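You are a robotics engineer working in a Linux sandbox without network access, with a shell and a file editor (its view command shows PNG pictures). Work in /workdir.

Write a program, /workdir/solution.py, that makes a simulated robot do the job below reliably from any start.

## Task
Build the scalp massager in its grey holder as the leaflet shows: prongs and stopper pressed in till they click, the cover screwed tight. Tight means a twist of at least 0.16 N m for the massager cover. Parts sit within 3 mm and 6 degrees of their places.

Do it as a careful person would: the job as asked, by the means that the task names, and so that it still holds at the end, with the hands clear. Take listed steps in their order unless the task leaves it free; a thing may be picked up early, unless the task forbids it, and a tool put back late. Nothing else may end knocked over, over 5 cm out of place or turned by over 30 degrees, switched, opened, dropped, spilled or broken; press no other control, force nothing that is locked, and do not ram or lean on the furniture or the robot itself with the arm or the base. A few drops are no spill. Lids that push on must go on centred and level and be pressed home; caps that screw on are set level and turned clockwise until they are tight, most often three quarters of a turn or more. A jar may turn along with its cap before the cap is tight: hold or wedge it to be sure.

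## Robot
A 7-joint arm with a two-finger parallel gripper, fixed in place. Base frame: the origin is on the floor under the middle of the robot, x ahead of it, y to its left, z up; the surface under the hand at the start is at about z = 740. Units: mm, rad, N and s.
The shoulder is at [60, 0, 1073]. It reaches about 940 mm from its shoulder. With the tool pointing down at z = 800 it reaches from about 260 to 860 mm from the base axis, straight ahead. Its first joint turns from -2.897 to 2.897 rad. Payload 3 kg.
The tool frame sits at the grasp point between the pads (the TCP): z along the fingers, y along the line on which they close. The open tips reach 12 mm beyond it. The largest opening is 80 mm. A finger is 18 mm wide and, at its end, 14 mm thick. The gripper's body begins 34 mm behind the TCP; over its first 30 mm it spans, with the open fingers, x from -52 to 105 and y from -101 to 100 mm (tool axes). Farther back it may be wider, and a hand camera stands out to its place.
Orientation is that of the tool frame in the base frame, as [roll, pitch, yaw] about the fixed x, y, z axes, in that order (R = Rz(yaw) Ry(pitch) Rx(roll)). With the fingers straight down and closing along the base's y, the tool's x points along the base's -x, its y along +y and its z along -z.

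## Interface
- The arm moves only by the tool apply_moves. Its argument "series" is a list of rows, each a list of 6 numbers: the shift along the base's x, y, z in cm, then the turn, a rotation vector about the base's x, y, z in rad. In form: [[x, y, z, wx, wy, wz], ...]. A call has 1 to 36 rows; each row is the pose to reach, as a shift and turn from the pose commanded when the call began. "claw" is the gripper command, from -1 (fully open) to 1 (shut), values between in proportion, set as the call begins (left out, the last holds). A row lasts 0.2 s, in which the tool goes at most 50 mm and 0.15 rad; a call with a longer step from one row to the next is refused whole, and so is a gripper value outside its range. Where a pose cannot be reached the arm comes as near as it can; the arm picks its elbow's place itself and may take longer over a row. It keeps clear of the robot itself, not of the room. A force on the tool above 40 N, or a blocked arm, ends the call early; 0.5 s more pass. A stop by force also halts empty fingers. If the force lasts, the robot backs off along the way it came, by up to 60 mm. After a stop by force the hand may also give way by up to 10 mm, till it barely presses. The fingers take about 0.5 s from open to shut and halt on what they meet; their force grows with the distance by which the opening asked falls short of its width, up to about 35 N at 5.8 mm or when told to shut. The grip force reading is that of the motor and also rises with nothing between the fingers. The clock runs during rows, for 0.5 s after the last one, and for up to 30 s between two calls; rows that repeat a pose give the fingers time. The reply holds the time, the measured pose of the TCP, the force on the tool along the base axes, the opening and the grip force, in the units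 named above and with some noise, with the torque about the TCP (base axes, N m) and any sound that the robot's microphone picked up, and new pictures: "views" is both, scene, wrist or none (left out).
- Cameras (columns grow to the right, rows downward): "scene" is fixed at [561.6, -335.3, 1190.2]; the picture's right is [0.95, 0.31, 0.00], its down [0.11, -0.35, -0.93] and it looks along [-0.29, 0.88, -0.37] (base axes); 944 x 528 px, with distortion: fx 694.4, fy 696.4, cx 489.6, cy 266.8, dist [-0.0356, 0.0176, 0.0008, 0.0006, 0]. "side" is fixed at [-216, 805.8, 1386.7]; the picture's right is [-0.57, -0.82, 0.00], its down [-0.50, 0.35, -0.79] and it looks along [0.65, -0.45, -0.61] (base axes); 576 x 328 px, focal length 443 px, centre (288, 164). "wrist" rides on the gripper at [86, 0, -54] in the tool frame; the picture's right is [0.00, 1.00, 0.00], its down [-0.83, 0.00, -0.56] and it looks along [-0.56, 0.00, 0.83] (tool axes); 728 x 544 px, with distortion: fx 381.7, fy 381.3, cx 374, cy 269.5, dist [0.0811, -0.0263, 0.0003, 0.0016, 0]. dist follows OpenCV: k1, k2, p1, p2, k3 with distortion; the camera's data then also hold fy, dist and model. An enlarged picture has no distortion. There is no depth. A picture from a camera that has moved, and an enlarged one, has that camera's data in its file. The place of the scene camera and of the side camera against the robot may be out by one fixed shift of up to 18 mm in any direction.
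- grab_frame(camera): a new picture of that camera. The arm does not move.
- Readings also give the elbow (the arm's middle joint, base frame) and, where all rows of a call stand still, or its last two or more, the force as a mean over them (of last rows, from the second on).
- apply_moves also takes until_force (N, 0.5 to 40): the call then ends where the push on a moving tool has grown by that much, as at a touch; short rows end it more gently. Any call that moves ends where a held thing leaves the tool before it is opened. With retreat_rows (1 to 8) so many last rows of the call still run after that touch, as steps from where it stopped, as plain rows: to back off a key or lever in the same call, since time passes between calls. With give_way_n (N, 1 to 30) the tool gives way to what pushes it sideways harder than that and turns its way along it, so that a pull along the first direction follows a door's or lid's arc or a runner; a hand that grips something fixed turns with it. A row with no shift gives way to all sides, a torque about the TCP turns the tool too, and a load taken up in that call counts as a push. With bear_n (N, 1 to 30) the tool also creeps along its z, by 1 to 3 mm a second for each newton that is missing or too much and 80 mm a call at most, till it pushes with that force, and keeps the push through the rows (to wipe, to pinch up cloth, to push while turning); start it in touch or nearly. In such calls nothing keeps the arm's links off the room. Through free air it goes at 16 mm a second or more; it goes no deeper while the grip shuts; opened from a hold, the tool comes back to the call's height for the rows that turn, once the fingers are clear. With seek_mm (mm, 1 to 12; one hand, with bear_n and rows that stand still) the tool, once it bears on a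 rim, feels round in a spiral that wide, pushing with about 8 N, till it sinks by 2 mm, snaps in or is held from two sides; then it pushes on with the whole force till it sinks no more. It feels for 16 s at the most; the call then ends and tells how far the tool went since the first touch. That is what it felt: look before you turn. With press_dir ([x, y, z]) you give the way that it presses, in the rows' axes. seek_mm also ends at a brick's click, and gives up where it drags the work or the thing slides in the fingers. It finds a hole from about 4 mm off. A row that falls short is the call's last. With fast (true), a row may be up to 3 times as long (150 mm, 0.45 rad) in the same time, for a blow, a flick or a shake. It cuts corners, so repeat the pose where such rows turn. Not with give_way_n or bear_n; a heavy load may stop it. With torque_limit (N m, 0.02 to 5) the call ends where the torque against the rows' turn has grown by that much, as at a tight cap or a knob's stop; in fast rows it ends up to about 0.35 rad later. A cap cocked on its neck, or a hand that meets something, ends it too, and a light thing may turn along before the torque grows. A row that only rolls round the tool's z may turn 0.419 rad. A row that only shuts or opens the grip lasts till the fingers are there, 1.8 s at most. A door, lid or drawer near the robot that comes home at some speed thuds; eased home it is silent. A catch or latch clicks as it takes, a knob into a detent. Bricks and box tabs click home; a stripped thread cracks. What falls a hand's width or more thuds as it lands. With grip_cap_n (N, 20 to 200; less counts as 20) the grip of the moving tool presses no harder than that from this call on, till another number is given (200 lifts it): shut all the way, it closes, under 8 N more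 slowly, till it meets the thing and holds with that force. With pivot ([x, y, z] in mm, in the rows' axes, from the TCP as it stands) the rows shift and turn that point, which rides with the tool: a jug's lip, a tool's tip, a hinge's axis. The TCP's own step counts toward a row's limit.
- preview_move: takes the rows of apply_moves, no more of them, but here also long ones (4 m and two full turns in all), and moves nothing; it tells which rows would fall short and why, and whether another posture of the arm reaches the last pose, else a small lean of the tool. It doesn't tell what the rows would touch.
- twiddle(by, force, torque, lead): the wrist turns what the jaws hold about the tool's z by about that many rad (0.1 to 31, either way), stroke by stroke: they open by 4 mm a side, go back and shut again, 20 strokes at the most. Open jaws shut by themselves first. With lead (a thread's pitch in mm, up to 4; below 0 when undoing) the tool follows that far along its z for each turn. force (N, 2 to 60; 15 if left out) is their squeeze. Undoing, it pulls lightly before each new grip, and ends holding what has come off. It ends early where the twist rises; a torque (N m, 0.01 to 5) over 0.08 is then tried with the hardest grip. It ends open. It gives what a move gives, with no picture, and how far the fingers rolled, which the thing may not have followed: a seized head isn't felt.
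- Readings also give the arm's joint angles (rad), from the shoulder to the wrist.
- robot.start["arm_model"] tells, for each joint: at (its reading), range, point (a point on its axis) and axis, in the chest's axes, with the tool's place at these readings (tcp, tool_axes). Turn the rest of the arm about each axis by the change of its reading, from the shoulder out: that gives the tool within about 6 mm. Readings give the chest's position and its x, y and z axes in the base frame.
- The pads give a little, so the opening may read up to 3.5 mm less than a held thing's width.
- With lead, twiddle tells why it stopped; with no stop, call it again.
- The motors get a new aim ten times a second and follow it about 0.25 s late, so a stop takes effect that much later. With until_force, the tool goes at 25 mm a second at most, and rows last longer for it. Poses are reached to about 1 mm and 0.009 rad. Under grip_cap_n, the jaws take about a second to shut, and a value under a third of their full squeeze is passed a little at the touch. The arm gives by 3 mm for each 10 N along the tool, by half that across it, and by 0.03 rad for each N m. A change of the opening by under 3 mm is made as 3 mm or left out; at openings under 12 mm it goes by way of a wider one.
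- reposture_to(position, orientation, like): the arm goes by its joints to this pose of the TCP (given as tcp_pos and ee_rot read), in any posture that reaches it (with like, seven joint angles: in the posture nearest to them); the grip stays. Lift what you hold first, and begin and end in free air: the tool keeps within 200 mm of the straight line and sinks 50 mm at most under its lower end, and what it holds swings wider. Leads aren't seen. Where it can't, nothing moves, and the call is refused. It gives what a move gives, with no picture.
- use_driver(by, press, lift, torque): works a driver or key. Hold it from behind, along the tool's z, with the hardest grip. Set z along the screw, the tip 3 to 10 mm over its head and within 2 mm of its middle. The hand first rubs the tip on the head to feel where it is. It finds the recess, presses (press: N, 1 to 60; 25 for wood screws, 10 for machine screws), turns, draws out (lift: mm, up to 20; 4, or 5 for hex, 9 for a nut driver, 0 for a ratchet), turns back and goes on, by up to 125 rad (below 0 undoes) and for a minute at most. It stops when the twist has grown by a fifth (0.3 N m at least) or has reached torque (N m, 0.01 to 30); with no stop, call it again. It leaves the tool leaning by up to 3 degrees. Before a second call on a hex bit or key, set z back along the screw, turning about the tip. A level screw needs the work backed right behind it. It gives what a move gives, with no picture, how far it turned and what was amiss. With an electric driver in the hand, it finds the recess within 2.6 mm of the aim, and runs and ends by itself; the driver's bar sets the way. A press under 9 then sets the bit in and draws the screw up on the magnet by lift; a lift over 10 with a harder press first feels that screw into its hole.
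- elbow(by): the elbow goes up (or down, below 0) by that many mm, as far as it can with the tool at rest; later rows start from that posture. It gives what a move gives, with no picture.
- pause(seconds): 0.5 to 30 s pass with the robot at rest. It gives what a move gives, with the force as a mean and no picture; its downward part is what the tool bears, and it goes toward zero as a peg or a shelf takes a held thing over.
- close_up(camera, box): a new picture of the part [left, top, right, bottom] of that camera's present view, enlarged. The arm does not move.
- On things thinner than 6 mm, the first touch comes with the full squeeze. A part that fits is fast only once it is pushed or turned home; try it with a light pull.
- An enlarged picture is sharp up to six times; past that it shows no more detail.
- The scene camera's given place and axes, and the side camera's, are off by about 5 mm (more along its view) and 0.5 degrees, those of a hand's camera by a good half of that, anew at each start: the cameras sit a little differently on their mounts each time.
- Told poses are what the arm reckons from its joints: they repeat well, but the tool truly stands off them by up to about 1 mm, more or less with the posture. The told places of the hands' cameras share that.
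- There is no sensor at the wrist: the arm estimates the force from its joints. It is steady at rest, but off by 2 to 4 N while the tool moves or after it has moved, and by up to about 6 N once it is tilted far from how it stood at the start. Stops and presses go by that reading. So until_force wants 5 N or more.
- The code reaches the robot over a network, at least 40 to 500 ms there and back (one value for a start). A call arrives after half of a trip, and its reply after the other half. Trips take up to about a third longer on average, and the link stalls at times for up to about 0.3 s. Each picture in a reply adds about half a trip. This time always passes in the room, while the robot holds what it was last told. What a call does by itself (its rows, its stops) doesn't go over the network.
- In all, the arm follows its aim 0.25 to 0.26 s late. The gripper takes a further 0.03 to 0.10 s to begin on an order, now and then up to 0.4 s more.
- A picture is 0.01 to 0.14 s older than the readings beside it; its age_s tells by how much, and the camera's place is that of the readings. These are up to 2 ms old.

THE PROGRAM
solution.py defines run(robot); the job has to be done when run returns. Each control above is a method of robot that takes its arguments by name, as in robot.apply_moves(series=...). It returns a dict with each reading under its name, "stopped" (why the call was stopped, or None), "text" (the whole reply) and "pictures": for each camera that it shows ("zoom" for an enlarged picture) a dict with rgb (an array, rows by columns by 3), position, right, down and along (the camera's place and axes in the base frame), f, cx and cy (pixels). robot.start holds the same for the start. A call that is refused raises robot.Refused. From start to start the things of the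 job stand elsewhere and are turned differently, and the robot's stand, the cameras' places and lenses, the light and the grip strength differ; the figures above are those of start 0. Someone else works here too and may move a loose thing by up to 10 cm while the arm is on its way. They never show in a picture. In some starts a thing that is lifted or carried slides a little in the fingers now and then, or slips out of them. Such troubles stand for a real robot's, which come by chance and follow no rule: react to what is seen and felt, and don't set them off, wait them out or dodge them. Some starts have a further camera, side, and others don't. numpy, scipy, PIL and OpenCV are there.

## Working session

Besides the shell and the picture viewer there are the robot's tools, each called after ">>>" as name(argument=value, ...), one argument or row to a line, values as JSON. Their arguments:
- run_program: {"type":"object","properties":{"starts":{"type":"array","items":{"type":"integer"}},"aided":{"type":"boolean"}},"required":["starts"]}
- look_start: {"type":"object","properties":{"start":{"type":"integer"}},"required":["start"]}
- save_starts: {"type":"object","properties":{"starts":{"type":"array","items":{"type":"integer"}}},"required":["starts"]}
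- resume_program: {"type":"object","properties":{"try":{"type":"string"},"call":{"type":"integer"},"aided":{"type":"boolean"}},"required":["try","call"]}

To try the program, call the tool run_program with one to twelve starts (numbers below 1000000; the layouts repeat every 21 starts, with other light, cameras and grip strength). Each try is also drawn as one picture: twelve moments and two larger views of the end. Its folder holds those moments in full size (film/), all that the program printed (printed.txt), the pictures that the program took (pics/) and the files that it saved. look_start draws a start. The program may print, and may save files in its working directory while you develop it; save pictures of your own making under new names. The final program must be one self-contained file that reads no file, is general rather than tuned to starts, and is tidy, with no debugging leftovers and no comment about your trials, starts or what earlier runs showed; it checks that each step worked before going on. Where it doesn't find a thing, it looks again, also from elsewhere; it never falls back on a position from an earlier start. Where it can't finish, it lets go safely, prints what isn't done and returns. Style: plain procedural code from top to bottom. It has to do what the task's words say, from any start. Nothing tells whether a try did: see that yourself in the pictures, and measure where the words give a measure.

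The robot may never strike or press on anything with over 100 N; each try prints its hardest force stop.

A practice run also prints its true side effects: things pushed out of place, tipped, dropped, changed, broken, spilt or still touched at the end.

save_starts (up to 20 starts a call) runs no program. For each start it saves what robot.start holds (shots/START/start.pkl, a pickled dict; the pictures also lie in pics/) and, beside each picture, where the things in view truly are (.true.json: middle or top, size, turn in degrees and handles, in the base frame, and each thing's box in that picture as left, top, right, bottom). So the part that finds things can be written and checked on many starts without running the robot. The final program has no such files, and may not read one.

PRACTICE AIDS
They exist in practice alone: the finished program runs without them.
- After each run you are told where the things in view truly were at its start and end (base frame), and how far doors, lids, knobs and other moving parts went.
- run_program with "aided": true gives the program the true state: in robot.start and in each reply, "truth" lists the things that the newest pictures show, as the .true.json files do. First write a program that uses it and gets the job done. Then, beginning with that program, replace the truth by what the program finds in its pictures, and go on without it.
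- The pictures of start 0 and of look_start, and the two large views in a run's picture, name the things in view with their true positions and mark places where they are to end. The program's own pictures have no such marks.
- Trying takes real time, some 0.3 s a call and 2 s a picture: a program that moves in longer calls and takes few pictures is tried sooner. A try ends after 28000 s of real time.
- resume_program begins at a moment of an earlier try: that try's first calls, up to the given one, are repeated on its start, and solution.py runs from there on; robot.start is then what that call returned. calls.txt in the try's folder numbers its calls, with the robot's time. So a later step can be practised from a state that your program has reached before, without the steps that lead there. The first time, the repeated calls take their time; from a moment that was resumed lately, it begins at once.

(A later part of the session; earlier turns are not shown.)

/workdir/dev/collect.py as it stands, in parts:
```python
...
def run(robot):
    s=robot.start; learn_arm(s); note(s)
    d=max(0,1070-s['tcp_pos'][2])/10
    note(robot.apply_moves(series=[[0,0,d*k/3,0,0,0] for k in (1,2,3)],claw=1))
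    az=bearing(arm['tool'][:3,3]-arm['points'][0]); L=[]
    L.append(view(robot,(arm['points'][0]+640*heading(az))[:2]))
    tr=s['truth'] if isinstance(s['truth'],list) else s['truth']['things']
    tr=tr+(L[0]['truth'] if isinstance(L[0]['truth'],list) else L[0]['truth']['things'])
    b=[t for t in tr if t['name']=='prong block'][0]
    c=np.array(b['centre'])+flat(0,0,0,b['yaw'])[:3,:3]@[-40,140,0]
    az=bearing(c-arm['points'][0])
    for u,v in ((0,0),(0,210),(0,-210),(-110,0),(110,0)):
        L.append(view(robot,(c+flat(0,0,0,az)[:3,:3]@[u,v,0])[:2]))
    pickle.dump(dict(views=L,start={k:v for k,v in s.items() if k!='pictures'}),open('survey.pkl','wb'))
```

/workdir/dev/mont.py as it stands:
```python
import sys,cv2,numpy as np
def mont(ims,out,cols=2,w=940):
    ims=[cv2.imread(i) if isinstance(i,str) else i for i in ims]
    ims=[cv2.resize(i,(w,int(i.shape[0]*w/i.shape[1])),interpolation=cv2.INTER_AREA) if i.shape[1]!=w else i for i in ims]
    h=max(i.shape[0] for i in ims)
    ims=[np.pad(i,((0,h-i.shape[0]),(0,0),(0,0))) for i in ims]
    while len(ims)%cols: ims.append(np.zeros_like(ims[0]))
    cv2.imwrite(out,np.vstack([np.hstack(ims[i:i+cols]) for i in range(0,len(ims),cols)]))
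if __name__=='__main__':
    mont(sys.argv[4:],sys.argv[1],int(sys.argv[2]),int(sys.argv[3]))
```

>>> run_program(
  starts=[2,3,4,5,6,7,8,9,10],
  aided=true,
)

```text
start 2: the program ran to its end; ended at 23 s after 13 calls; force stops 0; side effects: none; picture: runs/013_start2/film.png
truly, at the start (base frame, mm): prong plate middle [31.0, 570.0, 747.0], turned 2.0 degrees; oil tank middle [321.0, 763.0, 776.0], turned -161.0 degrees; roller prong middle [414.0, 528.0, 746.0], turned 68.0 degrees; roller prong middle [224.0, 767.0, 746.0], turned 118.0 degrees; roller prong middle [95.0, 456.0, 746.0], turned -168.0 degrees; roller prong middle [402.0, 473.0, 746.0], turned -39.0 degrees; roller prong middle [152.0, 753.0, 746.0], turned 9.0 degrees; massager cover middle [398.0, 616.0, 774.0], turned 9.0 degrees; filler stopper middle [364.0, 525.0, 783.0], turned -179.0 degrees; prong block middle [279.0, 523.0, 760.0], turned 1.0 degrees
truly, at the end (base frame, mm): prong plate middle [31.0, 570.0, 747.0], turned 2.0 degrees; oil tank middle [321.0, 763.0, 776.0], turned -161.0 degrees; roller prong middle [414.0, 528.0, 746.0], turned 68.0 degrees; roller prong middle [224.0, 767.0, 746.0], turned 118.0 degrees; roller prong middle [95.0, 456.0, 746.0], turned -168.0 degrees; roller prong middle [402.0, 473.0, 746.0], turned -39.0 degrees; roller prong middle [152.0, 753.0, 746.0], turned 9.0 degrees; massager cover middle [398.0, 616.0, 774.0], turned 9.0 degrees; filler stopper middle [364.0, 525.0, 783.0], turned -179.0 degrees; massager leaflet middle [160.0, 931.0, 873.0], turned 4.0 degrees; prong block middle [279.0, 523.0, 760.0], turned 1.0 degrees

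start 3: the program ran to its end; ended at 24 s after 13 calls; force stops 0; side effects: none; picture: runs/013_start3/film.png
truly, at the start (base frame, mm): prong plate middle [106.0, 657.0, 747.0], turned -80.0 degrees; oil tank middle [300.0, 718.0, 776.0], turned -150.0 degrees; roller prong middle [582.0, 523.0, 746.0], turned 106.0 degrees; roller prong middle [231.0, 623.0, 746.0], turned -137.0 degrees; roller prong middle [502.0, 583.0, 746.0], turned 16.0 degrees; roller prong middle [472.0, 600.0, 746.0], turned 67.0 degrees; roller prong middle [367.0, 296.0, 746.0], turned -29.0 degrees; massager cover middle [431.0, 496.0, 774.0], turned 152.0 degrees; filler stopper middle [385.0, 383.0, 783.0], turned 133.0 degrees; prong block middle [326.0, 445.0, 760.0], turned -47.0 degrees
truly, at the end (base frame, mm): prong plate middle [106.0, 657.0, 747.0], turned -80.0 degrees; oil tank middle [300.0, 718.0, 776.0], turned -150.0 degrees; roller prong middle [582.0, 523.0, 746.0], turned 106.0 degrees; roller prong middle [231.0, 623.0, 746.0], turned -137.0 degrees; roller prong middle [502.0, 583.0, 746.0], turned 16.0 degrees; roller prong middle [472.0, 600.0, 746.0], turned 67.0 degrees; roller prong middle [367.0, 296.0, 746.0], turned -29.0 degrees; massager cover middle [431.0, 496.0, 774.0], turned 152.0 degrees; filler stopper middle [385.0, 383.0, 783.0], turned 133.0 degrees; massager leaflet middle [452.0, 863.0, 873.0], turned -46.0 degrees; prong block middle [326.0, 445.0, 760.0], turned -47.0 degrees

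start 4: the program ran to its end; ended at 22 s after 13 calls; force stops 0; side effects: none; picture: runs/013_start4/film.png
truly, at the start (base frame, mm): prong plate middle [302.0, 546.0, 747.0], turned -156.0 degrees; oil tank middle [144.0, 701.0, 776.0], turned -91.0 degrees; roller prong middle [445.0, 451.0, 746.0], turned -74.0 degrees; roller prong middle [538.0, 535.0, 746.0], turned 133.0 degrees; roller prong middle [297.0, 670.0, 746.0], turned 138.0 degrees; roller prong middle [219.0, 652.0, 746.0], turned -47.0 degrees; roller prong middle [337.0, 735.0, 746.0], turned -115.0 degrees; massager cover middle [562.0, 708.0, 774.0], turned 92.0 degrees; filler stopper middle [591.0, 478.0, 783.0], turned 173.0 degrees; prong block middle [506.0, 488.0, 760.0], turned -7.0 degrees
truly, at the end (base frame, mm): prong plate middle [302.0, 546.0, 747.0], turned -156.0 degrees; oil tank middle [144.0, 701.0, 776.0], turned -91.0 degrees; roller prong middle [445.0, 451.0, 746.0], turned -74.0 degrees; roller prong middle [538.0, 535.0, 746.0], turned 133.0 degrees; roller prong middle [297.0, 670.0, 746.0], turned 138.0 degrees; roller prong middle [219.0, 652.0, 746.0], turned -47.0 degrees; roller prong middle [337.0, 735.0, 746.0], turned -115.0 degrees; massager cover middle [562.0, 708.0, 774.0], turned 92.0 degrees; filler stopper middle [591.0, 478.0, 783.0], turned 173.0 degrees; prong block middle [506.0, 488.0, 760.0], turned -7.0 degrees; massager leaflet middle [353.0, 915.0, 873.0], turned 9.0 degrees

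start 5: the program ran to its end; ended at 25 s after 13 calls; force stops 0; side effects: none; picture: runs/013_start5/film.png
truly, at the start (base frame, mm): prong plate middle [531.0, 602.0, 747.0], turned -71.0 degrees; oil tank middle [657.0, 485.0, 776.0], turned -82.0 degrees; roller prong middle [604.0, 410.0, 746.0], turned 171.0 degrees; roller prong middle [331.0, 343.0, 746.0], turned -165.0 degrees; roller prong middle [599.0, 344.0, 746.0], turned -8.0 degrees; roller prong middle [512.0, 360.0, 752.0], turned 58.0 degrees; roller prong middle [516.0, 265.0, 746.0], turned -91.0 degrees; massager cover middle [421.0, 213.0, 774.0], turned 134.0 degrees; filler stopper middle [284.0, 425.0, 783.0], turned 45.0 degrees; prong block middle [344.0, 486.0, 760.0], turned -135.0 degrees
truly, at the end (base frame, mm): prong plate middle [531.0, 602.0, 747.0], turned -71.0 degrees; oil tank middle [657.0, 485.0, 776.0], turned -82.0 degrees; roller prong middle [604.0, 410.0, 746.0], turned 171.0 degrees; roller prong middle [331.0, 343.0, 746.0], turned -165.0 degrees; roller prong middle [599.0, 344.0, 746.0], turned -8.0 degrees; roller prong middle [512.0, 360.0, 752.0], turned 58.0 degrees; roller prong middle [516.0, 265.0, 746.0], turned -91.0 degrees; massager cover middle [421.0, 213.0, 774.0], turned 134.0 degrees; filler stopper middle [284.0, 425.0, 783.0], turned 45.0 degrees; prong block middle [344.0, 486.0, 760.0], turned -135.0 degrees; massager leaflet middle [692.0, 233.0, 873.0], turned -132.0 degrees; address label middle [699.0, 680.0, 815.0], turned -135.0 degrees; label feeder middle [729.0, 650.0, 777.0], turned -135.0 degrees

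start 6: the program ran to its end; ended at 24 s after 13 calls; force stops 0; side effects: none; picture: runs/013_start6/film.png
truly, at the start (base frame, mm): prong plate middle [259.0, 632.0, 747.0], turned -62.0 degrees; oil tank middle [248.0, 806.0, 776.0], turned 101.0 degrees; roller prong middle [363.0, 746.0, 746.0], turned -50.0 degrees; roller prong middle [260.0, 444.0, 746.0], turned -137.0 degrees; roller prong middle [382.0, 490.0, 746.0], turned -118.0 degrees; roller prong middle [368.0, 367.0, 746.0], turned 107.0 degrees; roller prong middle [532.0, 640.0, 746.0], turned -20.0 degrees; massager cover middle [493.0, 464.0, 774.0], turned -21.0 degrees; filler stopper middle [417.0, 382.0, 783.0], turned 135.0 degrees; prong block middle [357.0, 442.0, 760.0], turned -45.0 degrees
truly, at the end (base frame, mm): prong plate middle [259.0, 632.0, 747.0], turned -62.0 degrees; oil tank middle [248.0, 806.0, 776.0], turned 101.0 degrees; roller prong middle [363.0, 746.0, 746.0], turned -50.0 degrees; roller prong middle [260.0, 444.0, 746.0], turned -137.0 degrees; roller prong middle [382.0, 490.0, 746.0], turned -118.0 degrees; roller prong middle [368.0, 367.0, 746.0], turned 107.0 degrees; roller prong middle [532.0, 640.0, 746.0], turned -20.0 degrees; massager cover middle [493.0, 464.0, 774.0], turned -21.0 degrees; filler stopper middle [417.0, 382.0, 783.0], turned 135.0 degrees; prong block middle [357.0, 442.0, 760.0], turned -45.0 degrees; massager leaflet middle [611.0, 802.0, 873.0], turned -40.0 degrees

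start 7: the program ran to its end; ended at 23 s after 13 calls; force stops 0; side effects: none; picture: runs/013_start7/film.png
truly, at the start (base frame, mm): prong plate middle [126.0, 473.0, 747.0], turned 17.0 degrees; oil tank middle [253.0, 584.0, 776.0], turned -177.0 degrees; roller prong middle [395.0, 618.0, 746.0], turned 11.0 degrees; roller prong middle [487.0, 477.0, 746.0], turned 18.0 degrees; roller prong middle [325.0, 628.0, 746.0], turned -20.0 degrees; roller prong middle [554.0, 318.0, 746.0], turned -55.0 degrees; roller prong middle [561.0, 454.0, 746.0], turned 3.0 degrees; massager cover middle [538.0, 582.0, 774.0], turned -117.0 degrees; filler stopper middle [525.0, 365.0, 783.0], turned 180.0 degrees; address label middle [-25.0, 463.0, 815.0], turned 0.0 degrees; label feeder middle [-25.0, 506.0, 777.0], turned 0.0 degrees; massager leaflet middle [348.0, 768.0, 873.0], turned 2.0 degrees; prong block middle [440.0, 365.0, 760.0], turned 0.0 degrees; balm tin middle [-45.0, 355.0, 750.0], turned 0.0 degrees; pink mailer right inner wall middle [-137.0, 439.0, 741.0], turned to 0.0 degrees (shut 90.0, open 0.0)
truly, at the end (base frame, mm): prong plate middle [126.0, 473.0, 747.0], turned 17.0 degrees; oil tank middle [253.0, 584.0, 776.0], turned -177.0 degrees; roller prong middle [395.0, 618.0, 746.0], turned 11.0 degrees; roller prong middle [487.0, 477.0, 746.0], turned 18.0 degrees; roller prong middle [325.0, 628.0, 746.0], turned -20.0 degrees; roller prong middle [554.0, 318.0, 746.0], turned -55.0 degrees; roller prong middle [561.0, 454.0, 746.0], turned 3.0 degrees; massager cover middle [538.0, 582.0, 774.0], turned -117.0 degrees; filler stopper middle [525.0, 365.0, 783.0], turned 180.0 degrees; massager leaflet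 middle [348.0, 768.0, 873.0], turned 2.0 degrees; prong block middle [440.0, 365.0, 760.0], turned 0.0 degrees
truly, parts that move: pink mailer right inner wall turns from 90 (shut) to 0 (open) degrees: 0 at the start, 0 to 0 on the way, 0 at the end

start 8: the program ran to its end; ended at 23 s after 13 calls; force stops 0; side effects: none; picture: runs/013_start8/film.png
truly, at the start (base frame, mm): prong plate middle [133.0, 537.0, 747.0], turned 4.0 degrees; oil tank middle [265.0, 594.0, 776.0], turned -103.0 degrees; roller prong middle [461.0, 606.0, 746.0], turned 90.0 degrees; roller prong middle [120.0, 385.0, 746.0], turned -49.0 degrees; roller prong middle [301.0, 330.0, 746.0], turned -6.0 degrees; roller prong middle [372.0, 614.0, 746.0], turned 122.0 degrees; roller prong middle [366.0, 590.0, 746.0], turned 62.0 degrees; massager cover middle [535.0, 455.0, 774.0], turned -71.0 degrees; filler stopper middle [547.0, 355.0, 783.0], turned -176.0 degrees; prong block middle [462.0, 350.0, 760.0], turned 4.0 degrees; address label middle [-25.0, 463.0, 815.0], turned 0.0 degrees; balm tin middle [-45.0, 355.0, 750.0], turned 0.0 degrees; label feeder middle [-25.0, 506.0, 777.0], turned 0.0 degrees
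truly, at the end (base frame, mm): prong plate middle [133.0, 537.0, 747.0], turned 4.0 degrees; oil tank middle [265.0, 594.0, 776.0], turned -103.0 degrees; roller prong middle [461.0, 606.0, 746.0], turned 90.0 degrees; roller prong middle [120.0, 385.0, 746.0], turned -49.0 degrees; roller prong middle [301.0, 330.0, 746.0], turned -6.0 degrees; roller prong middle [372.0, 614.0, 746.0], turned 122.0 degrees; roller prong middle [366.0, 590.0, 746.0], turned 62.0 degrees; massager cover middle [535.0, 455.0, 774.0], turned -71.0 degrees; filler stopper middle [547.0, 355.0, 783.0], turned -176.0 degrees; massager leaflet middle [350.0, 787.0, 873.0], turned 9.0 degrees; prong block middle [462.0, 350.0, 760.0], turned 4.0 degrees

start 9: the program ran to its end; ended at 27 s after 13 calls; force stops 0; side effects: none; picture: runs/013_start9/film.png
truly, at the start (base frame, mm): prong plate middle [647.0, 215.0, 747.0], turned 145.0 degrees; oil tank middle [782.0, 215.0, 776.0], turned -75.0 degrees; roller prong middle [774.0, -65.0, 746.0], turned -114.0 degrees; roller prong middle [673.0, -49.0, 746.0], turned -129.0 degrees; roller prong middle [721.0, 105.0, 746.0], turned -103.0 degrees; roller prong middle [843.0, 113.0, 746.0], turned -95.0 degrees; roller prong middle [679.0, -143.0, 746.0], turned -81.0 degrees; massager cover middle [816.0, -138.0, 774.0], turned 81.0 degrees; filler stopper middle [588.0, -125.0, 783.0], turned 84.0 degrees; prong block middle [598.0, -41.0, 760.0], turned -96.0 degrees
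truly, at the end (base frame, mm): prong plate middle [647.0, 215.0, 747.0], turned 145.0 degrees; oil tank middle [782.0, 215.0, 776.0], turned -75.0 degrees; roller prong middle [774.0, -65.0, 746.0], turned -114.0 degrees; roller prong middle [673.0, -49.0, 746.0], turned -129.0 degrees; roller prong middle [721.0, 105.0, 746.0], turned -103.0 degrees; roller prong middle [843.0, 113.0, 746.0], turned -95.0 degrees; roller prong middle [679.0, -143.0, 746.0], turned -81.0 degrees; massager cover middle [816.0, -138.0, 774.0], turned 81.0 degrees; filler stopper middle [588.0, -125.0, 783.0], turned 84.0 degrees; prong block middle [598.0, -41.0, 760.0], turned -96.0 degrees; massager leaflet middle [1013.0, 122.0, 873.0], turned -88.0 degrees

start 10: the program ran to its end; ended at 28 s after 13 calls; force stops 0; side effects: none; picture: runs/013_start10/film.png
truly, at the start (base frame, mm): prong plate middle [291.0, 554.0, 747.0], turned 53.0 degrees; oil tank middle [346.0, 784.0, 776.0], turned -61.0 degrees; roller prong middle [267.0, 438.0, 746.0], turned -82.0 degrees; roller prong middle [187.0, 600.0, 746.0], turned -20.0 degrees; roller prong middle [480.0, 654.0, 746.0], turned 78.0 degrees; roller prong middle [354.0, 632.0, 746.0], turned 75.0 degrees; roller prong middle [366.0, 504.0, 746.0], turned -154.0 degrees; massager cover middle [582.0, 453.0, 774.0], turned -125.0 degrees; filler stopper middle [453.0, 346.0, 783.0], turned 135.0 degrees; prong block middle [392.0, 407.0, 760.0], turned -45.0 degrees; balm tin middle [42.0, 742.0, 750.0], turned -45.0 degrees; address label middle [133.0, 805.0, 815.0], turned -45.0 degrees
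truly, at the end (base frame, mm): prong plate middle [291.0, 554.0, 747.0], turned 53.0 degrees; oil tank middle [346.0, 784.0, 776.0], turned -61.0 degrees; roller prong middle [267.0, 438.0, 746.0], turned -82.0 degrees; roller prong middle [187.0, 600.0, 746.0], turned -20.0 degrees; roller prong middle [480.0, 654.0, 746.0], turned 78.0 degrees; roller prong middle [354.0, 632.0, 746.0], turned 75.0 degrees; roller prong middle [366.0, 504.0, 746.0], turned -154.0 degrees; massager cover middle [582.0, 453.0, 774.0], turned -125.0 degrees; filler stopper middle [453.0, 346.0, 783.0], turned 135.0 degrees; massager leaflet middle [641.0, 781.0, 873.0], turned -58.0 degrees; prong block middle [392.0, 407.0, 760.0], turned -45.0 degrees
truly, parts that move: pink mailer right inner wall turns from 90 (shut) to 0 (open) degrees: 0 at the start, 0 to 0 on the way, 0 at the end; pink mailer right front ear turns from 90 (shut) to 0 (open) degrees: -0 at the start, -0 to -0 on the way, -0 at the end; pink mailer right wall top turns from 90 (shut) to 0 (open) degrees: 0 at the start, 0 to 0 on the way, 0 at the end
```

>>> run_program(
  starts=[11,12,13,14,15,16,17,18,19],
  aided=true,
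)

```text
start 11: the program ran to its end; ended at 25 s after 13 calls; force stops 0; side effects: none; picture: runs/014_start11/film.png
truly, at the start (base frame, mm): prong plate middle [544.0, 197.0, 747.0], turned 81.0 degrees; oil tank middle [742.0, 108.0, 776.0], turned 134.0 degrees; roller prong middle [768.0, 25.0, 750.0], turned 13.0 degrees; roller prong middle [665.0, -169.0, 746.0], turned -2.0 degrees; roller prong middle [555.0, -230.0, 746.0], turned -61.0 degrees; roller prong middle [831.0, -37.0, 746.0], turned 5.0 degrees; roller prong middle [530.0, 73.0, 746.0], turned 176.0 degrees; massager cover middle [782.0, -171.0, 774.0], turned 46.0 degrees; filler stopper middle [565.0, -175.0, 783.0], turned 90.0 degrees; prong block middle [565.0, -90.0, 760.0], turned -90.0 degrees
truly, at the end (base frame, mm): prong plate middle [544.0, 197.0, 747.0], turned 81.0 degrees; oil tank middle [742.0, 108.0, 776.0], turned 134.0 degrees; roller prong middle [768.0, 25.0, 750.0], turned 13.0 degrees; roller prong middle [665.0, -169.0, 746.0], turned -2.0 degrees; roller prong middle [555.0, -230.0, 746.0], turned -61.0 degrees; roller prong middle [831.0, -37.0, 746.0], turned 5.0 degrees; roller prong middle [530.0, 73.0, 746.0], turned 176.0 degrees; massager cover middle [782.0, -171.0, 774.0], turned 46.0 degrees; filler stopper middle [565.0, -175.0, 783.0], turned 90.0 degrees; massager leaflet middle [989.0, 80.0, 873.0], turned -94.0 degrees; prong block middle [565.0, -90.0, 760.0], turned -90.0 degrees

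start 12: the program crashed; ended at 9 s after 3 calls; force stops 0; side effects: none; picture: runs/014_start12/film.png
truly, at the start (base frame, mm): prong plate middle [361.0, 376.0, 747.0], turned 106.0 degrees; oil tank middle [373.0, 510.0, 776.0], turned -87.0 degrees; roller prong middle [463.0, 610.0, 746.0], turned 47.0 degrees; roller prong middle [563.0, 635.0, 746.0], turned 32.0 degrees; roller prong middle [317.0, 630.0, 746.0], turned 103.0 degrees; roller prong middle [786.0, 435.0, 746.0], turned -9.0 degrees; roller prong middle [624.0, 581.0, 746.0], turned 84.0 degrees; massager cover middle [739.0, 529.0, 774.0], turned -147.0 degrees; filler stopper middle [700.0, 393.0, 783.0], turned -165.0 degrees; address label middle [175.0, 463.0, 815.0], turned 0.0 degrees; label feeder middle [175.0, 506.0, 777.0], turned 0.0 degrees; pink mailer right inner wall middle [63.0, 438.0, 741.0], turned to 0.0 degrees (shut 90.0, open 0.0); balm tin middle [155.0, 355.0, 750.0], turned 0.0 degrees; pink mailer right wall top middle [31.0, 438.0, 741.0], turned to 0.0 degrees (shut 90.0, open 0.0); pink mailer right back ear middle [-9.0, 526.0, 741.0], turned to 0.0 degrees (shut 90.0, open 0.0); pink mailer right outer wall middle [-2.0, 439.0, 741.0], turned to -0.0 degrees (shut 90.0, open 0.0)
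truly, at the end (base frame, mm): prong plate middle [361.0, 376.0, 747.0], turned 106.0 degrees; oil tank middle [373.0, 510.0, 776.0], turned -87.0 degrees; roller prong middle [463.0, 610.0, 746.0], turned 47.0 degrees; roller prong middle [563.0, 635.0, 746.0], turned 32.0 degrees; roller prong middle [317.0, 630.0, 746.0], turned 103.0 degrees; roller prong middle [786.0, 435.0, 746.0], turned -9.0 degrees; roller prong middle [624.0, 581.0, 746.0], turned 84.0 degrees; massager cover middle [739.0, 529.0, 774.0], turned -147.0 degrees; filler stopper middle [700.0, 393.0, 783.0], turned -165.0 degrees; address label middle [175.0, 463.0, 815.0], turned 0.0 degrees; label feeder middle [175.0, 506.0, 777.0], turned 0.0 degrees; pink mailer right inner wall middle [63.0, 438.0, 741.0], turned to 0.0 degrees (shut 90.0, open 0.0); balm tin middle [155.0, 355.0, 750.0], turned 0.0 degrees; pink mailer right back ear middle [-9.0, 526.0, 741.0], turned to 0.0 degrees (shut 90.0, open 0.0); pink mailer right wall top middle [31.0, 438.0, 741.0], turned to 0.0 degrees (shut 90.0, open 0.0); pink mailer right lid wing middle [-21.0, 615.0, 741.0], turned to 0.0 degrees (shut 90.0, open 0.0)
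truly, parts that move: pink mailer right inner wall turns from 90 (shut) to 0 (open) degrees: 0 at the start, 0 to 0 on the way, 0 at the end; pink mailer right wall top turns from 90 (shut) to 0 (open) degrees: 0 at the start, 0 to 0 on the way, 0 at the end; pink mailer right back ear turns from 90 (shut) to 0 (open) degrees: 0 at the start, 0 to 0 on the way, 0 at the end; pink mailer right outer wall turns from 90 (shut) to 0 (open) degrees: -0 at the start, -0 to -0 on the way, -0 at the end; pink mailer right lid wing turns from 90 (shut) to 0 (open) degrees: 0 at the start, 0 to 0 on the way, 0 at the end
Traceback (most recent call last):
  File "solution.py", line 179, in run
    b=[t for t in tr if t['name']=='prong block'][0]
      ~~~~~~~~~~~~~~~~~~~~~~~~~~~~~~~~~~~~~~~~~~~^^^
IndexError: list index out of range

start 13: the program ran to its end; ended at 18 s after 13 calls; force stops 0; side effects: none; picture: runs/014_start13/film.png
truly, at the start (base frame, mm): prong plate middle [567.0, -394.0, 747.0], turned -123.0 degrees; oil tank middle [665.0, -497.0, 776.0], turned -101.0 degrees; roller prong middle [484.0, -627.0, 746.0], turned -96.0 degrees; roller prong middle [423.0, -656.0, 746.0], turned 153.0 degrees; roller prong middle [537.0, -499.0, 746.0], turned 146.0 degrees; roller prong middle [353.0, -513.0, 746.0], turned 22.0 degrees; roller prong middle [515.0, -495.0, 746.0], turned -76.0 degrees; massager cover middle [511.0, -755.0, 774.0], turned 115.0 degrees; filler stopper middle [346.0, -594.0, 783.0], turned 45.0 degrees; prong block middle [406.0, -534.0, 760.0], turned -135.0 degrees
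truly, at the end (base frame, mm): prong plate middle [567.0, -394.0, 747.0], turned -123.0 degrees; oil tank middle [665.0, -497.0, 776.0], turned -101.0 degrees; roller prong middle [484.0, -627.0, 746.0], turned -96.0 degrees; roller prong middle [423.0, -656.0, 746.0], turned 153.0 degrees; roller prong middle [537.0, -499.0, 746.0], turned 146.0 degrees; roller prong middle [353.0, -513.0, 746.0], turned 22.0 degrees; roller prong middle [515.0, -495.0, 746.0], turned -76.0 degrees; massager cover middle [511.0, -755.0, 774.0], turned 115.0 degrees; filler stopper middle [346.0, -594.0, 783.0], turned 45.0 degrees; prong block middle [406.0, -534.0, 760.0], turned -135.0 degrees; massager leaflet middle [786.0, -753.0, 873.0], turned -141.0 degrees

start 14: the program ran to its end; ended at 23 s after 13 calls; force stops 0; side effects: none; picture: runs/014_start14/film.png
truly, at the start (base frame, mm): prong plate middle [269.0, 626.0, 747.0], turned 157.0 degrees; oil tank middle [549.0, 690.0, 776.0], turned -134.0 degrees; roller prong middle [608.0, 411.0, 746.0], turned -142.0 degrees; roller prong middle [508.0, 286.0, 746.0], turned -110.0 degrees; roller prong middle [423.0, 604.0, 746.0], turned -126.0 degrees; roller prong middle [613.0, 611.0, 746.0], turned 134.0 degrees; roller prong middle [349.0, 526.0, 746.0], turned -44.0 degrees; massager cover middle [688.0, 442.0, 774.0], turned -41.0 degrees; filler stopper middle [539.0, 346.0, 783.0], turned 133.0 degrees; prong block middle [481.0, 407.0, 760.0], turned -47.0 degrees
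truly, at the end (base frame, mm): prong plate middle [269.0, 626.0, 747.0], turned 157.0 degrees; oil tank middle [549.0, 690.0, 776.0], turned -134.0 degrees; roller prong middle [608.0, 411.0, 746.0], turned -142.0 degrees; roller prong middle [508.0, 286.0, 746.0], turned -110.0 degrees; roller prong middle [423.0, 604.0, 746.0], turned -126.0 degrees; roller prong middle [613.0, 611.0, 746.0], turned 134.0 degrees; roller prong middle [349.0, 526.0, 746.0], turned -44.0 degrees; massager cover middle [688.0, 442.0, 774.0], turned -41.0 degrees; filler stopper middle [539.0, 346.0, 783.0], turned 133.0 degrees; prong block middle [481.0, 407.0, 760.0], turned -47.0 degrees; massager leaflet middle [698.0, 767.0, 873.0], turned -48.0 degrees

start 15: the program ran to its end; ended at 20 s after 13 calls; force stops 0; side effects: none; picture: runs/014_start15/film.png
truly, at the start (base frame, mm): prong plate middle [694.0, 476.0, 747.0], turned -32.0 degrees; oil tank middle [866.0, 398.0, 776.0], turned 139.0 degrees; roller prong middle [681.0, 180.0, 746.0], turned 134.0 degrees; roller prong middle [725.0, 196.0, 746.0], turned -8.0 degrees; roller prong middle [593.0, 328.0, 746.0], turned 88.0 degrees; roller prong middle [448.0, 191.0, 746.0], turned -77.0 degrees; roller prong middle [383.0, 307.0, 746.0], turned -123.0 degrees; massager cover middle [546.0, 221.0, 774.0], turned -120.0 degrees; filler stopper middle [455.0, 313.0, 783.0], turned 45.0 degrees; prong block middle [515.0, 373.0, 760.0], turned -135.0 degrees
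truly, at the end (base frame, mm): prong plate middle [694.0, 476.0, 747.0], turned -32.0 degrees; oil tank middle [866.0, 398.0, 776.0], turned 139.0 degrees; roller prong middle [681.0, 180.0, 746.0], turned 134.0 degrees; roller prong middle [725.0, 196.0, 746.0], turned -8.0 degrees; roller prong middle [593.0, 328.0, 746.0], turned 88.0 degrees; roller prong middle [448.0, 191.0, 746.0], turned -77.0 degrees; roller prong middle [383.0, 307.0, 746.0], turned -123.0 degrees; massager cover middle [546.0, 221.0, 774.0], turned -120.0 degrees; filler stopper middle [455.0, 313.0, 783.0], turned 45.0 degrees; prong block middle [515.0, 373.0, 760.0], turned -135.0 degrees; massager leaflet middle [888.0, 136.0, 873.0], turned -127.0 degrees; address label middle [911.0, 610.0, 815.0], turned -135.0 degrees

start 16: the program ran to its end; ended at 30 s after 13 calls; force stops 0; side effects: none; picture: runs/014_start16/film.png
truly, at the start (base frame, mm): prong plate middle [79.0, 505.0, 747.0], turned 159.0 degrees; oil tank middle [193.0, 618.0, 776.0], turned 180.0 degrees; roller prong middle [488.0, 333.0, 745.0], turned -53.0 degrees; roller prong middle [519.0, 491.0, 746.0], turned 49.0 degrees; roller prong middle [407.0, 360.0, 746.0], turned -172.0 degrees; roller prong middle [191.0, 402.0, 746.0], turned -3.0 degrees; roller prong middle [246.0, 688.0, 746.0], turned -27.0 degrees; massager cover middle [534.0, 594.0, 774.0], turned -53.0 degrees; filler stopper middle [475.0, 415.0, 783.0], turned 180.0 degrees; address label middle [-75.0, 513.0, 815.0], turned 0.0 degrees; balm tin middle [-95.0, 405.0, 750.0], turned 0.0 degrees; label feeder middle [-75.0, 556.0, 777.0], turned 0.0 degrees; prong block middle [390.0, 415.0, 760.0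], turned 0.0 degrees
truly, at the end (base frame, mm): prong plate middle [79.0, 505.0, 747.0], turned 159.0 degrees; oil tank middle [193.0, 618.0, 776.0], turned 180.0 degrees; roller prong middle [488.0, 333.0, 745.0], turned -53.0 degrees; roller prong middle [519.0, 491.0, 746.0], turned 49.0 degrees; roller prong middle [407.0, 360.0, 746.0], turned -172.0 degrees; roller prong middle [191.0, 402.0, 746.0], turned -3.0 degrees; roller prong middle [246.0, 688.0, 746.0], turned -27.0 degrees; massager cover middle [534.0, 594.0, 774.0], turned -53.0 degrees; filler stopper middle [475.0, 415.0, 783.0], turned 180.0 degrees; massager leaflet middle [308.0, 851.0, 873.0], turned 6.0 degrees; prong block middle [390.0, 415.0, 760.0], turned 0.0 degrees

start 17: the program ran to its end; ended at 29 s after 13 calls; force stops 0; side effects: none; picture: runs/014_start17/film.png
truly, at the start (base frame, mm): prong plate middle [375.0, 437.0, 747.0], turned -126.0 degrees; oil tank middle [436.0, 604.0, 776.0], turned 61.0 degrees; roller prong middle [443.0, 401.0, 746.0], turned -128.0 degrees; roller prong middle [558.0, 294.0, 746.0], turned 3.0 degrees; roller prong middle [702.0, 426.0, 746.0], turned -11.0 degrees; roller prong middle [565.0, 613.0, 746.0], turned 43.0 degrees; roller prong middle [466.0, 243.0, 746.0], turned -82.0 degrees; massager cover middle [649.0, 328.0, 774.0], turned -110.0 degrees; filler stopper middle [554.0, 244.0, 783.0], turned 135.0 degrees; prong block middle [494.0, 303.0, 760.0], turned -45.0 degrees; address label middle [239.0, 699.0, 815.0], turned -45.0 degrees; balm tin middle [148.0, 636.0, 750.0], turned -45.0 degrees; label feeder middle [269.0, 729.0, 777.0], turned -45.0 degrees
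truly, at the end (base frame, mm): prong plate middle [375.0, 437.0, 747.0], turned -126.0 degrees; oil tank middle [436.0, 604.0, 776.0], turned 61.0 degrees; roller prong middle [443.0, 401.0, 746.0], turned -128.0 degrees; roller prong middle [558.0, 294.0, 746.0], turned 3.0 degrees; roller prong middle [702.0, 426.0, 746.0], turned -11.0 degrees; roller prong middle [565.0, 613.0, 746.0], turned 43.0 degrees; roller prong middle [466.0, 243.0, 746.0], turned -82.0 degrees; massager cover middle [649.0, 328.0, 774.0], turned -110.0 degrees; filler stopper middle [554.0, 244.0, 783.0], turned 135.0 degrees; massager leaflet middle [748.0, 655.0, 873.0], turned -38.0 degrees; prong block middle [494.0, 303.0, 760.0], turned -45.0 degrees

start 18: the program crashed; ended at 10 s after 3 calls; force stops 0; side effects: none; picture: runs/014_start18/film.png
truly, at the start (base frame, mm): prong plate middle [130.0, 516.0, 747.0], turned 30.0 degrees; oil tank middle [339.0, 713.0, 776.0], turned -103.0 degrees; roller prong middle [243.0, 682.0, 746.0], turned -20.0 degrees; roller prong middle [252.0, 479.0, 746.0], turned -106.0 degrees; roller prong middle [319.0, 477.0, 746.0], turned -28.0 degrees; roller prong middle [468.0, 712.0, 746.0], turned 94.0 degrees; roller prong middle [336.0, 412.0, 746.0], turned -141.0 degrees; massager cover middle [479.0, 629.0, 774.0], turned -154.0 degrees; filler stopper middle [530.0, 474.0, 783.0], turned 172.0 degrees; address label middle [-25.0, 563.0, 815.0], turned 0.0 degrees; balm tin middle [-45.0, 455.0, 750.0], turned 0.0 degrees; label feeder middle [-25.0, 606.0, 777.0], turned 0.0 degrees; pink mailer right inner wall middle [-137.0, 539.0, 741.0], turned to 0.0 degrees (shut 90.0, open 0.0); pink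 mailer right front ear middle [-209.0, 451.0, 741.0], turned to -0.0 degrees (shut 90.0, open 0.0); pink mailer right wall top middle [-169.0, 539.0, 741.0], turned to 0.0 degrees (shut 90.0, open 0.0); pink mailer right outer wall middle [-202.0, 539.0, 741.0], turned to -0.0 degrees (shut 90.0, open 0.0)
truly, at the end (base frame, mm): prong plate middle [130.0, 516.0, 747.0], turned 30.0 degrees; oil tank middle [339.0, 713.0, 776.0], turned -103.0 degrees; roller prong middle [243.0, 682.0, 746.0], turned -20.0 degrees; roller prong middle [252.0, 479.0, 746.0], turned -106.0 degrees; roller prong middle [319.0, 477.0, 746.0], turned -28.0 degrees; roller prong middle [468.0, 712.0, 746.0], turned 94.0 degrees; roller prong middle [336.0, 412.0, 746.0], turned -141.0 degrees; massager cover middle [479.0, 629.0, 774.0], turned -154.0 degrees; filler stopper middle [530.0, 474.0, 783.0], turned 172.0 degrees; address label middle [-25.0, 563.0, 815.0], turned 0.0 degrees; label feeder middle [-25.0, 606.0, 777.0], turned 0.0 degrees; pink mailer right inner wall middle [-137.0, 539.0, 741.0], turned to 0.0 degrees (shut 90.0, open 0.0); balm tin middle [-45.0, 455.0, 750.0], turned 0.0 degrees; pink mailer right wall top middle [-169.0, 539.0, 741.0], turned to 0.0 degrees (shut 90.0, open 0.0); pink mailer right outer wall middle [-202.0, 539.0, 741.0], turned to -0.0 degrees (shut 90.0, open 0.0); pink mailer right back ear middle [-209.0, 626.0, 741.0], turned to 0.0 degrees (shut 90.0, open 0.0)
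truly, parts that move: pink mailer right inner wall turns from 90 (shut) to 0 (open) degrees: 0 at the start, 0 to 0 on the way, 0 at the end; pink mailer right front ear turns from 90 (shut) to 0 (open) degrees: -0 at the start, -0 to -0 on the way, -0 at the end; pink mailer right wall top turns from 90 (shut) to 0 (open) degrees: 0 at the start, 0 to 0 on the way, 0 at the end; pink mailer right outer wall turns from 90 (shut) to 0 (open) degrees: -0 at the start, -0 to -0 on the way, -0 at the end; pink mailer right back ear turns from 90 (shut) to 0 (open) degrees: 0 at the start, 0 to 0 on the way, 0 at the end
Traceback (most recent call last):
  File "solution.py", line 179, in run
    b=[t for t in tr if t['name']=='prong block'][0]
      ~~~~~~~~~~~~~~~~~~~~~~~~~~~~~~~~~~~~~~~~~~~^^^
IndexError: list index out of range

start 19: the program ran to its end; ended at 27 s after 13 calls; force stops 0; side effects: none; picture: runs/014_start19/film.png
truly, at the start (base frame, mm): prong plate middle [190.0, 713.0, 747.0], turned -55.0 degrees; oil tank middle [407.0, 749.0, 776.0], turned -121.0 degrees; roller prong middle [715.0, 564.0, 745.0], turned -101.0 degrees; roller prong middle [455.0, 365.0, 746.0], turned -88.0 degrees; roller prong middle [357.0, 658.0, 746.0], turned -60.0 degrees; roller prong middle [497.0, 494.0, 746.0], turned -60.0 degrees; roller prong middle [383.0, 579.0, 747.0], turned -52.0 degrees; massager cover middle [578.0, 574.0, 774.0], turned 69.0 degrees; filler stopper middle [405.0, 425.0, 783.0], turned 135.0 degrees; prong block middle [344.0, 485.0, 760.0], turned -45.0 degrees
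truly, at the end (base frame, mm): prong plate middle [190.0, 713.0, 747.0], turned -55.0 degrees; oil tank middle [407.0, 749.0, 776.0], turned -121.0 degrees; roller prong middle [715.0, 564.0, 745.0], turned -101.0 degrees; roller prong middle [455.0, 365.0, 746.0], turned -88.0 degrees; roller prong middle [357.0, 658.0, 746.0], turned -60.0 degrees; roller prong middle [497.0, 494.0, 746.0], turned -60.0 degrees; roller prong middle [383.0, 579.0, 747.0], turned -52.0 degrees; massager cover middle [578.0, 574.0, 774.0], turned 69.0 degrees; filler stopper middle [405.0, 425.0, 783.0], turned 135.0 degrees; prong block middle [344.0, 485.0, 760.0], turned -45.0 degrees; massager leaflet middle [653.0, 829.0, 873.0], turned -44.0 degrees
```

```bash
cd /workdir; python3 - <<'E'
s=open('dev/collect.py').read()
s=s.replace("b=[t for t in tr if t['name']=='prong block'][0]","b=[t for t in tr if t['name']=='filler stopper'][0]").replace("b['yaw'])[:3,:3]@[-40,140,0]","b['yaw']+180)[:3,:3]@[-125,140,0]")
open('dev/collect.py','w').write(s)
E
cat dev/a_head.py dev/b_kin.py dev/collect.py > solution.py
```

```text
(no output)
```

>>> run_program(
  starts=[12,18],
  aided=true,
)

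```text
start 12: the program ran to its end; ended at 25 s after 13 calls; force stops 0; side effects: none; picture: runs/015_start12/film.png
truly, at the start (base frame, mm): prong plate middle [361.0, 376.0, 747.0], turned 106.0 degrees; oil tank middle [373.0, 510.0, 776.0], turned -87.0 degrees; roller prong middle [463.0, 610.0, 746.0], turned 47.0 degrees; roller prong middle [563.0, 635.0, 746.0], turned 32.0 degrees; roller prong middle [317.0, 630.0, 746.0], turned 103.0 degrees; roller prong middle [786.0, 435.0, 746.0], turned -9.0 degrees; roller prong middle [624.0, 581.0, 746.0], turned 84.0 degrees; massager cover middle [739.0, 529.0, 774.0], turned -147.0 degrees; filler stopper middle [700.0, 393.0, 783.0], turned -165.0 degrees; address label middle [175.0, 463.0, 815.0], turned 0.0 degrees; label feeder middle [175.0, 506.0, 777.0], turned 0.0 degrees; pink mailer right inner wall middle [63.0, 438.0, 741.0], turned to 0.0 degrees (shut 90.0, open 0.0); balm tin middle [155.0, 355.0, 750.0], turned 0.0 degrees; pink mailer right wall top middle [31.0, 438.0, 741.0], turned to 0.0 degrees (shut 90.0, open 0.0); pink mailer right back ear middle [-9.0, 526.0, 741.0], turned to 0.0 degrees (shut 90.0, open 0.0); pink mailer right outer wall middle [-2.0, 439.0, 741.0], turned to -0.0 degrees (shut 90.0, open 0.0)
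truly, at the end (base frame, mm): prong plate middle [361.0, 376.0, 747.0], turned 106.0 degrees; oil tank middle [373.0, 510.0, 776.0], turned -87.0 degrees; roller prong middle [463.0, 610.0, 746.0], turned 47.0 degrees; roller prong middle [563.0, 635.0, 746.0], turned 32.0 degrees; roller prong middle [317.0, 630.0, 746.0], turned 103.0 degrees; roller prong middle [786.0, 435.0, 746.0], turned -9.0 degrees; roller prong middle [624.0, 581.0, 746.0], turned 84.0 degrees; massager cover middle [739.0, 529.0, 774.0], turned -147.0 degrees; filler stopper middle [700.0, 393.0, 783.0], turned -165.0 degrees; prong block middle [618.0, 371.0, 760.0], turned 15.0 degrees; massager leaflet middle [469.0, 781.0, 873.0], turned -3.0 degrees
truly, parts that move: pink mailer right inner wall turns from 90 (shut) to 0 (open) degrees: 0 at the start, 0 to 0 on the way, 0 at the end; pink mailer right wall top turns from 90 (shut) to 0 (open) degrees: 0 at the start, 0 to 0 on the way, 0 at the end; pink mailer right back ear turns from 90 (shut) to 0 (open) degrees: 0 at the start, 0 to 0 on the way, 0 at the end; pink mailer right outer wall turns from 90 (shut) to 0 (open) degrees: -0 at the start, -0 to -0 on the way, -0 at the end; pink mailer right lid wing turns from 90 (shut) to 0 (open) degrees: 0 at the start, 0 to 0 on the way, 0 at the end

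start 18: the program ran to its end; ended at 26 s after 13 calls; force stops 0; side effects: none; picture: runs/015_start18/film.png
truly, at the start (base frame, mm): prong plate middle [130.0, 516.0, 747.0], turned 30.0 degrees; oil tank middle [339.0, 713.0, 776.0], turned -103.0 degrees; roller prong middle [243.0, 682.0, 746.0], turned -20.0 degrees; roller prong middle [252.0, 479.0, 746.0], turned -106.0 degrees; roller prong middle [319.0, 477.0, 746.0], turned -28.0 degrees; roller prong middle [468.0, 712.0, 746.0], turned 94.0 degrees; roller prong middle [336.0, 412.0, 746.0], turned -141.0 degrees; massager cover middle [479.0, 629.0, 774.0], turned -154.0 degrees; filler stopper middle [530.0, 474.0, 783.0], turned 172.0 degrees; address label middle [-25.0, 563.0, 815.0], turned 0.0 degrees; balm tin middle [-45.0, 455.0, 750.0], turned 0.0 degrees; label feeder middle [-25.0, 606.0, 777.0], turned 0.0 degrees; pink mailer right inner wall middle [-137.0, 539.0, 741.0], turned to 0.0 degrees (shut 90.0, open 0.0); pink mailer right front ear middle [-209.0, 451.0, 741.0], turned to -0.0 degrees (shut 90.0, open 0.0); pink mailer right wall top middle [-169.0, 539.0, 741.0], turned to 0.0 degrees (shut 90.0, open 0.0); pink mailer right outer wall middle [-202.0, 539.0, 741.0], turned to -0.0 degrees (shut 90.0, open 0.0)
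truly, at the end (base frame, mm): prong plate middle [130.0, 516.0, 747.0], turned 30.0 degrees; oil tank middle [339.0, 713.0, 776.0], turned -103.0 degrees; roller prong middle [243.0, 682.0, 746.0], turned -20.0 degrees; roller prong middle [252.0, 479.0, 746.0], turned -106.0 degrees; roller prong middle [319.0, 477.0, 746.0], turned -28.0 degrees; roller prong middle [468.0, 712.0, 746.0], turned 94.0 degrees; roller prong middle [336.0, 412.0, 746.0], turned -141.0 degrees; massager cover middle [479.0, 629.0, 774.0], turned -154.0 degrees; filler stopper middle [530.0, 474.0, 783.0], turned 172.0 degrees; prong block middle [445.0, 485.0, 760.0], turned -8.0 degrees; massager leaflet middle [369.0, 905.0, 873.0], turned -10.0 degrees
truly, parts that move: pink mailer right inner wall turns from 90 (shut) to 0 (open) degrees: 0 at the start, 0 to 0 on the way, 0 at the end; pink mailer right front ear turns from 90 (shut) to 0 (open) degrees: -0 at the start, -0 to -0 on the way, -0 at the end; pink mailer right wall top turns from 90 (shut) to 0 (open) degrees: 0 at the start, 0 to 0 on the way, 0 at the end; pink mailer right outer wall turns from 90 (shut) to 0 (open) degrees: -0 at the start, -0 to -0 on the way, -0 at the end; pink mailer right back ear turns from 90 (shut) to 0 (open) degrees: 0 at the start, 0 to 0 on the way, 0 at the end
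```

```bash
cd /workdir; python3 - <<'E'
import pickle,glob,sys,cv2
sys.path.insert(0,'dev')
from mont import mont
ims=[]
for n in range(20):
    V=pickle.load(open(sorted(glob.glob(f'runs/*_start{n}/survey.pkl'))[-1],'rb'))['views']
    im=V[1]['pic']['rgb'][60:480,90:650,::-1].copy(); cv2.putText(im,str(n),(10,40),0,1.3,(0,0,255),3); ims.append(im)
mont(ims,'/tmp/a.png',4,500)
E
```

```text
(no output)
```

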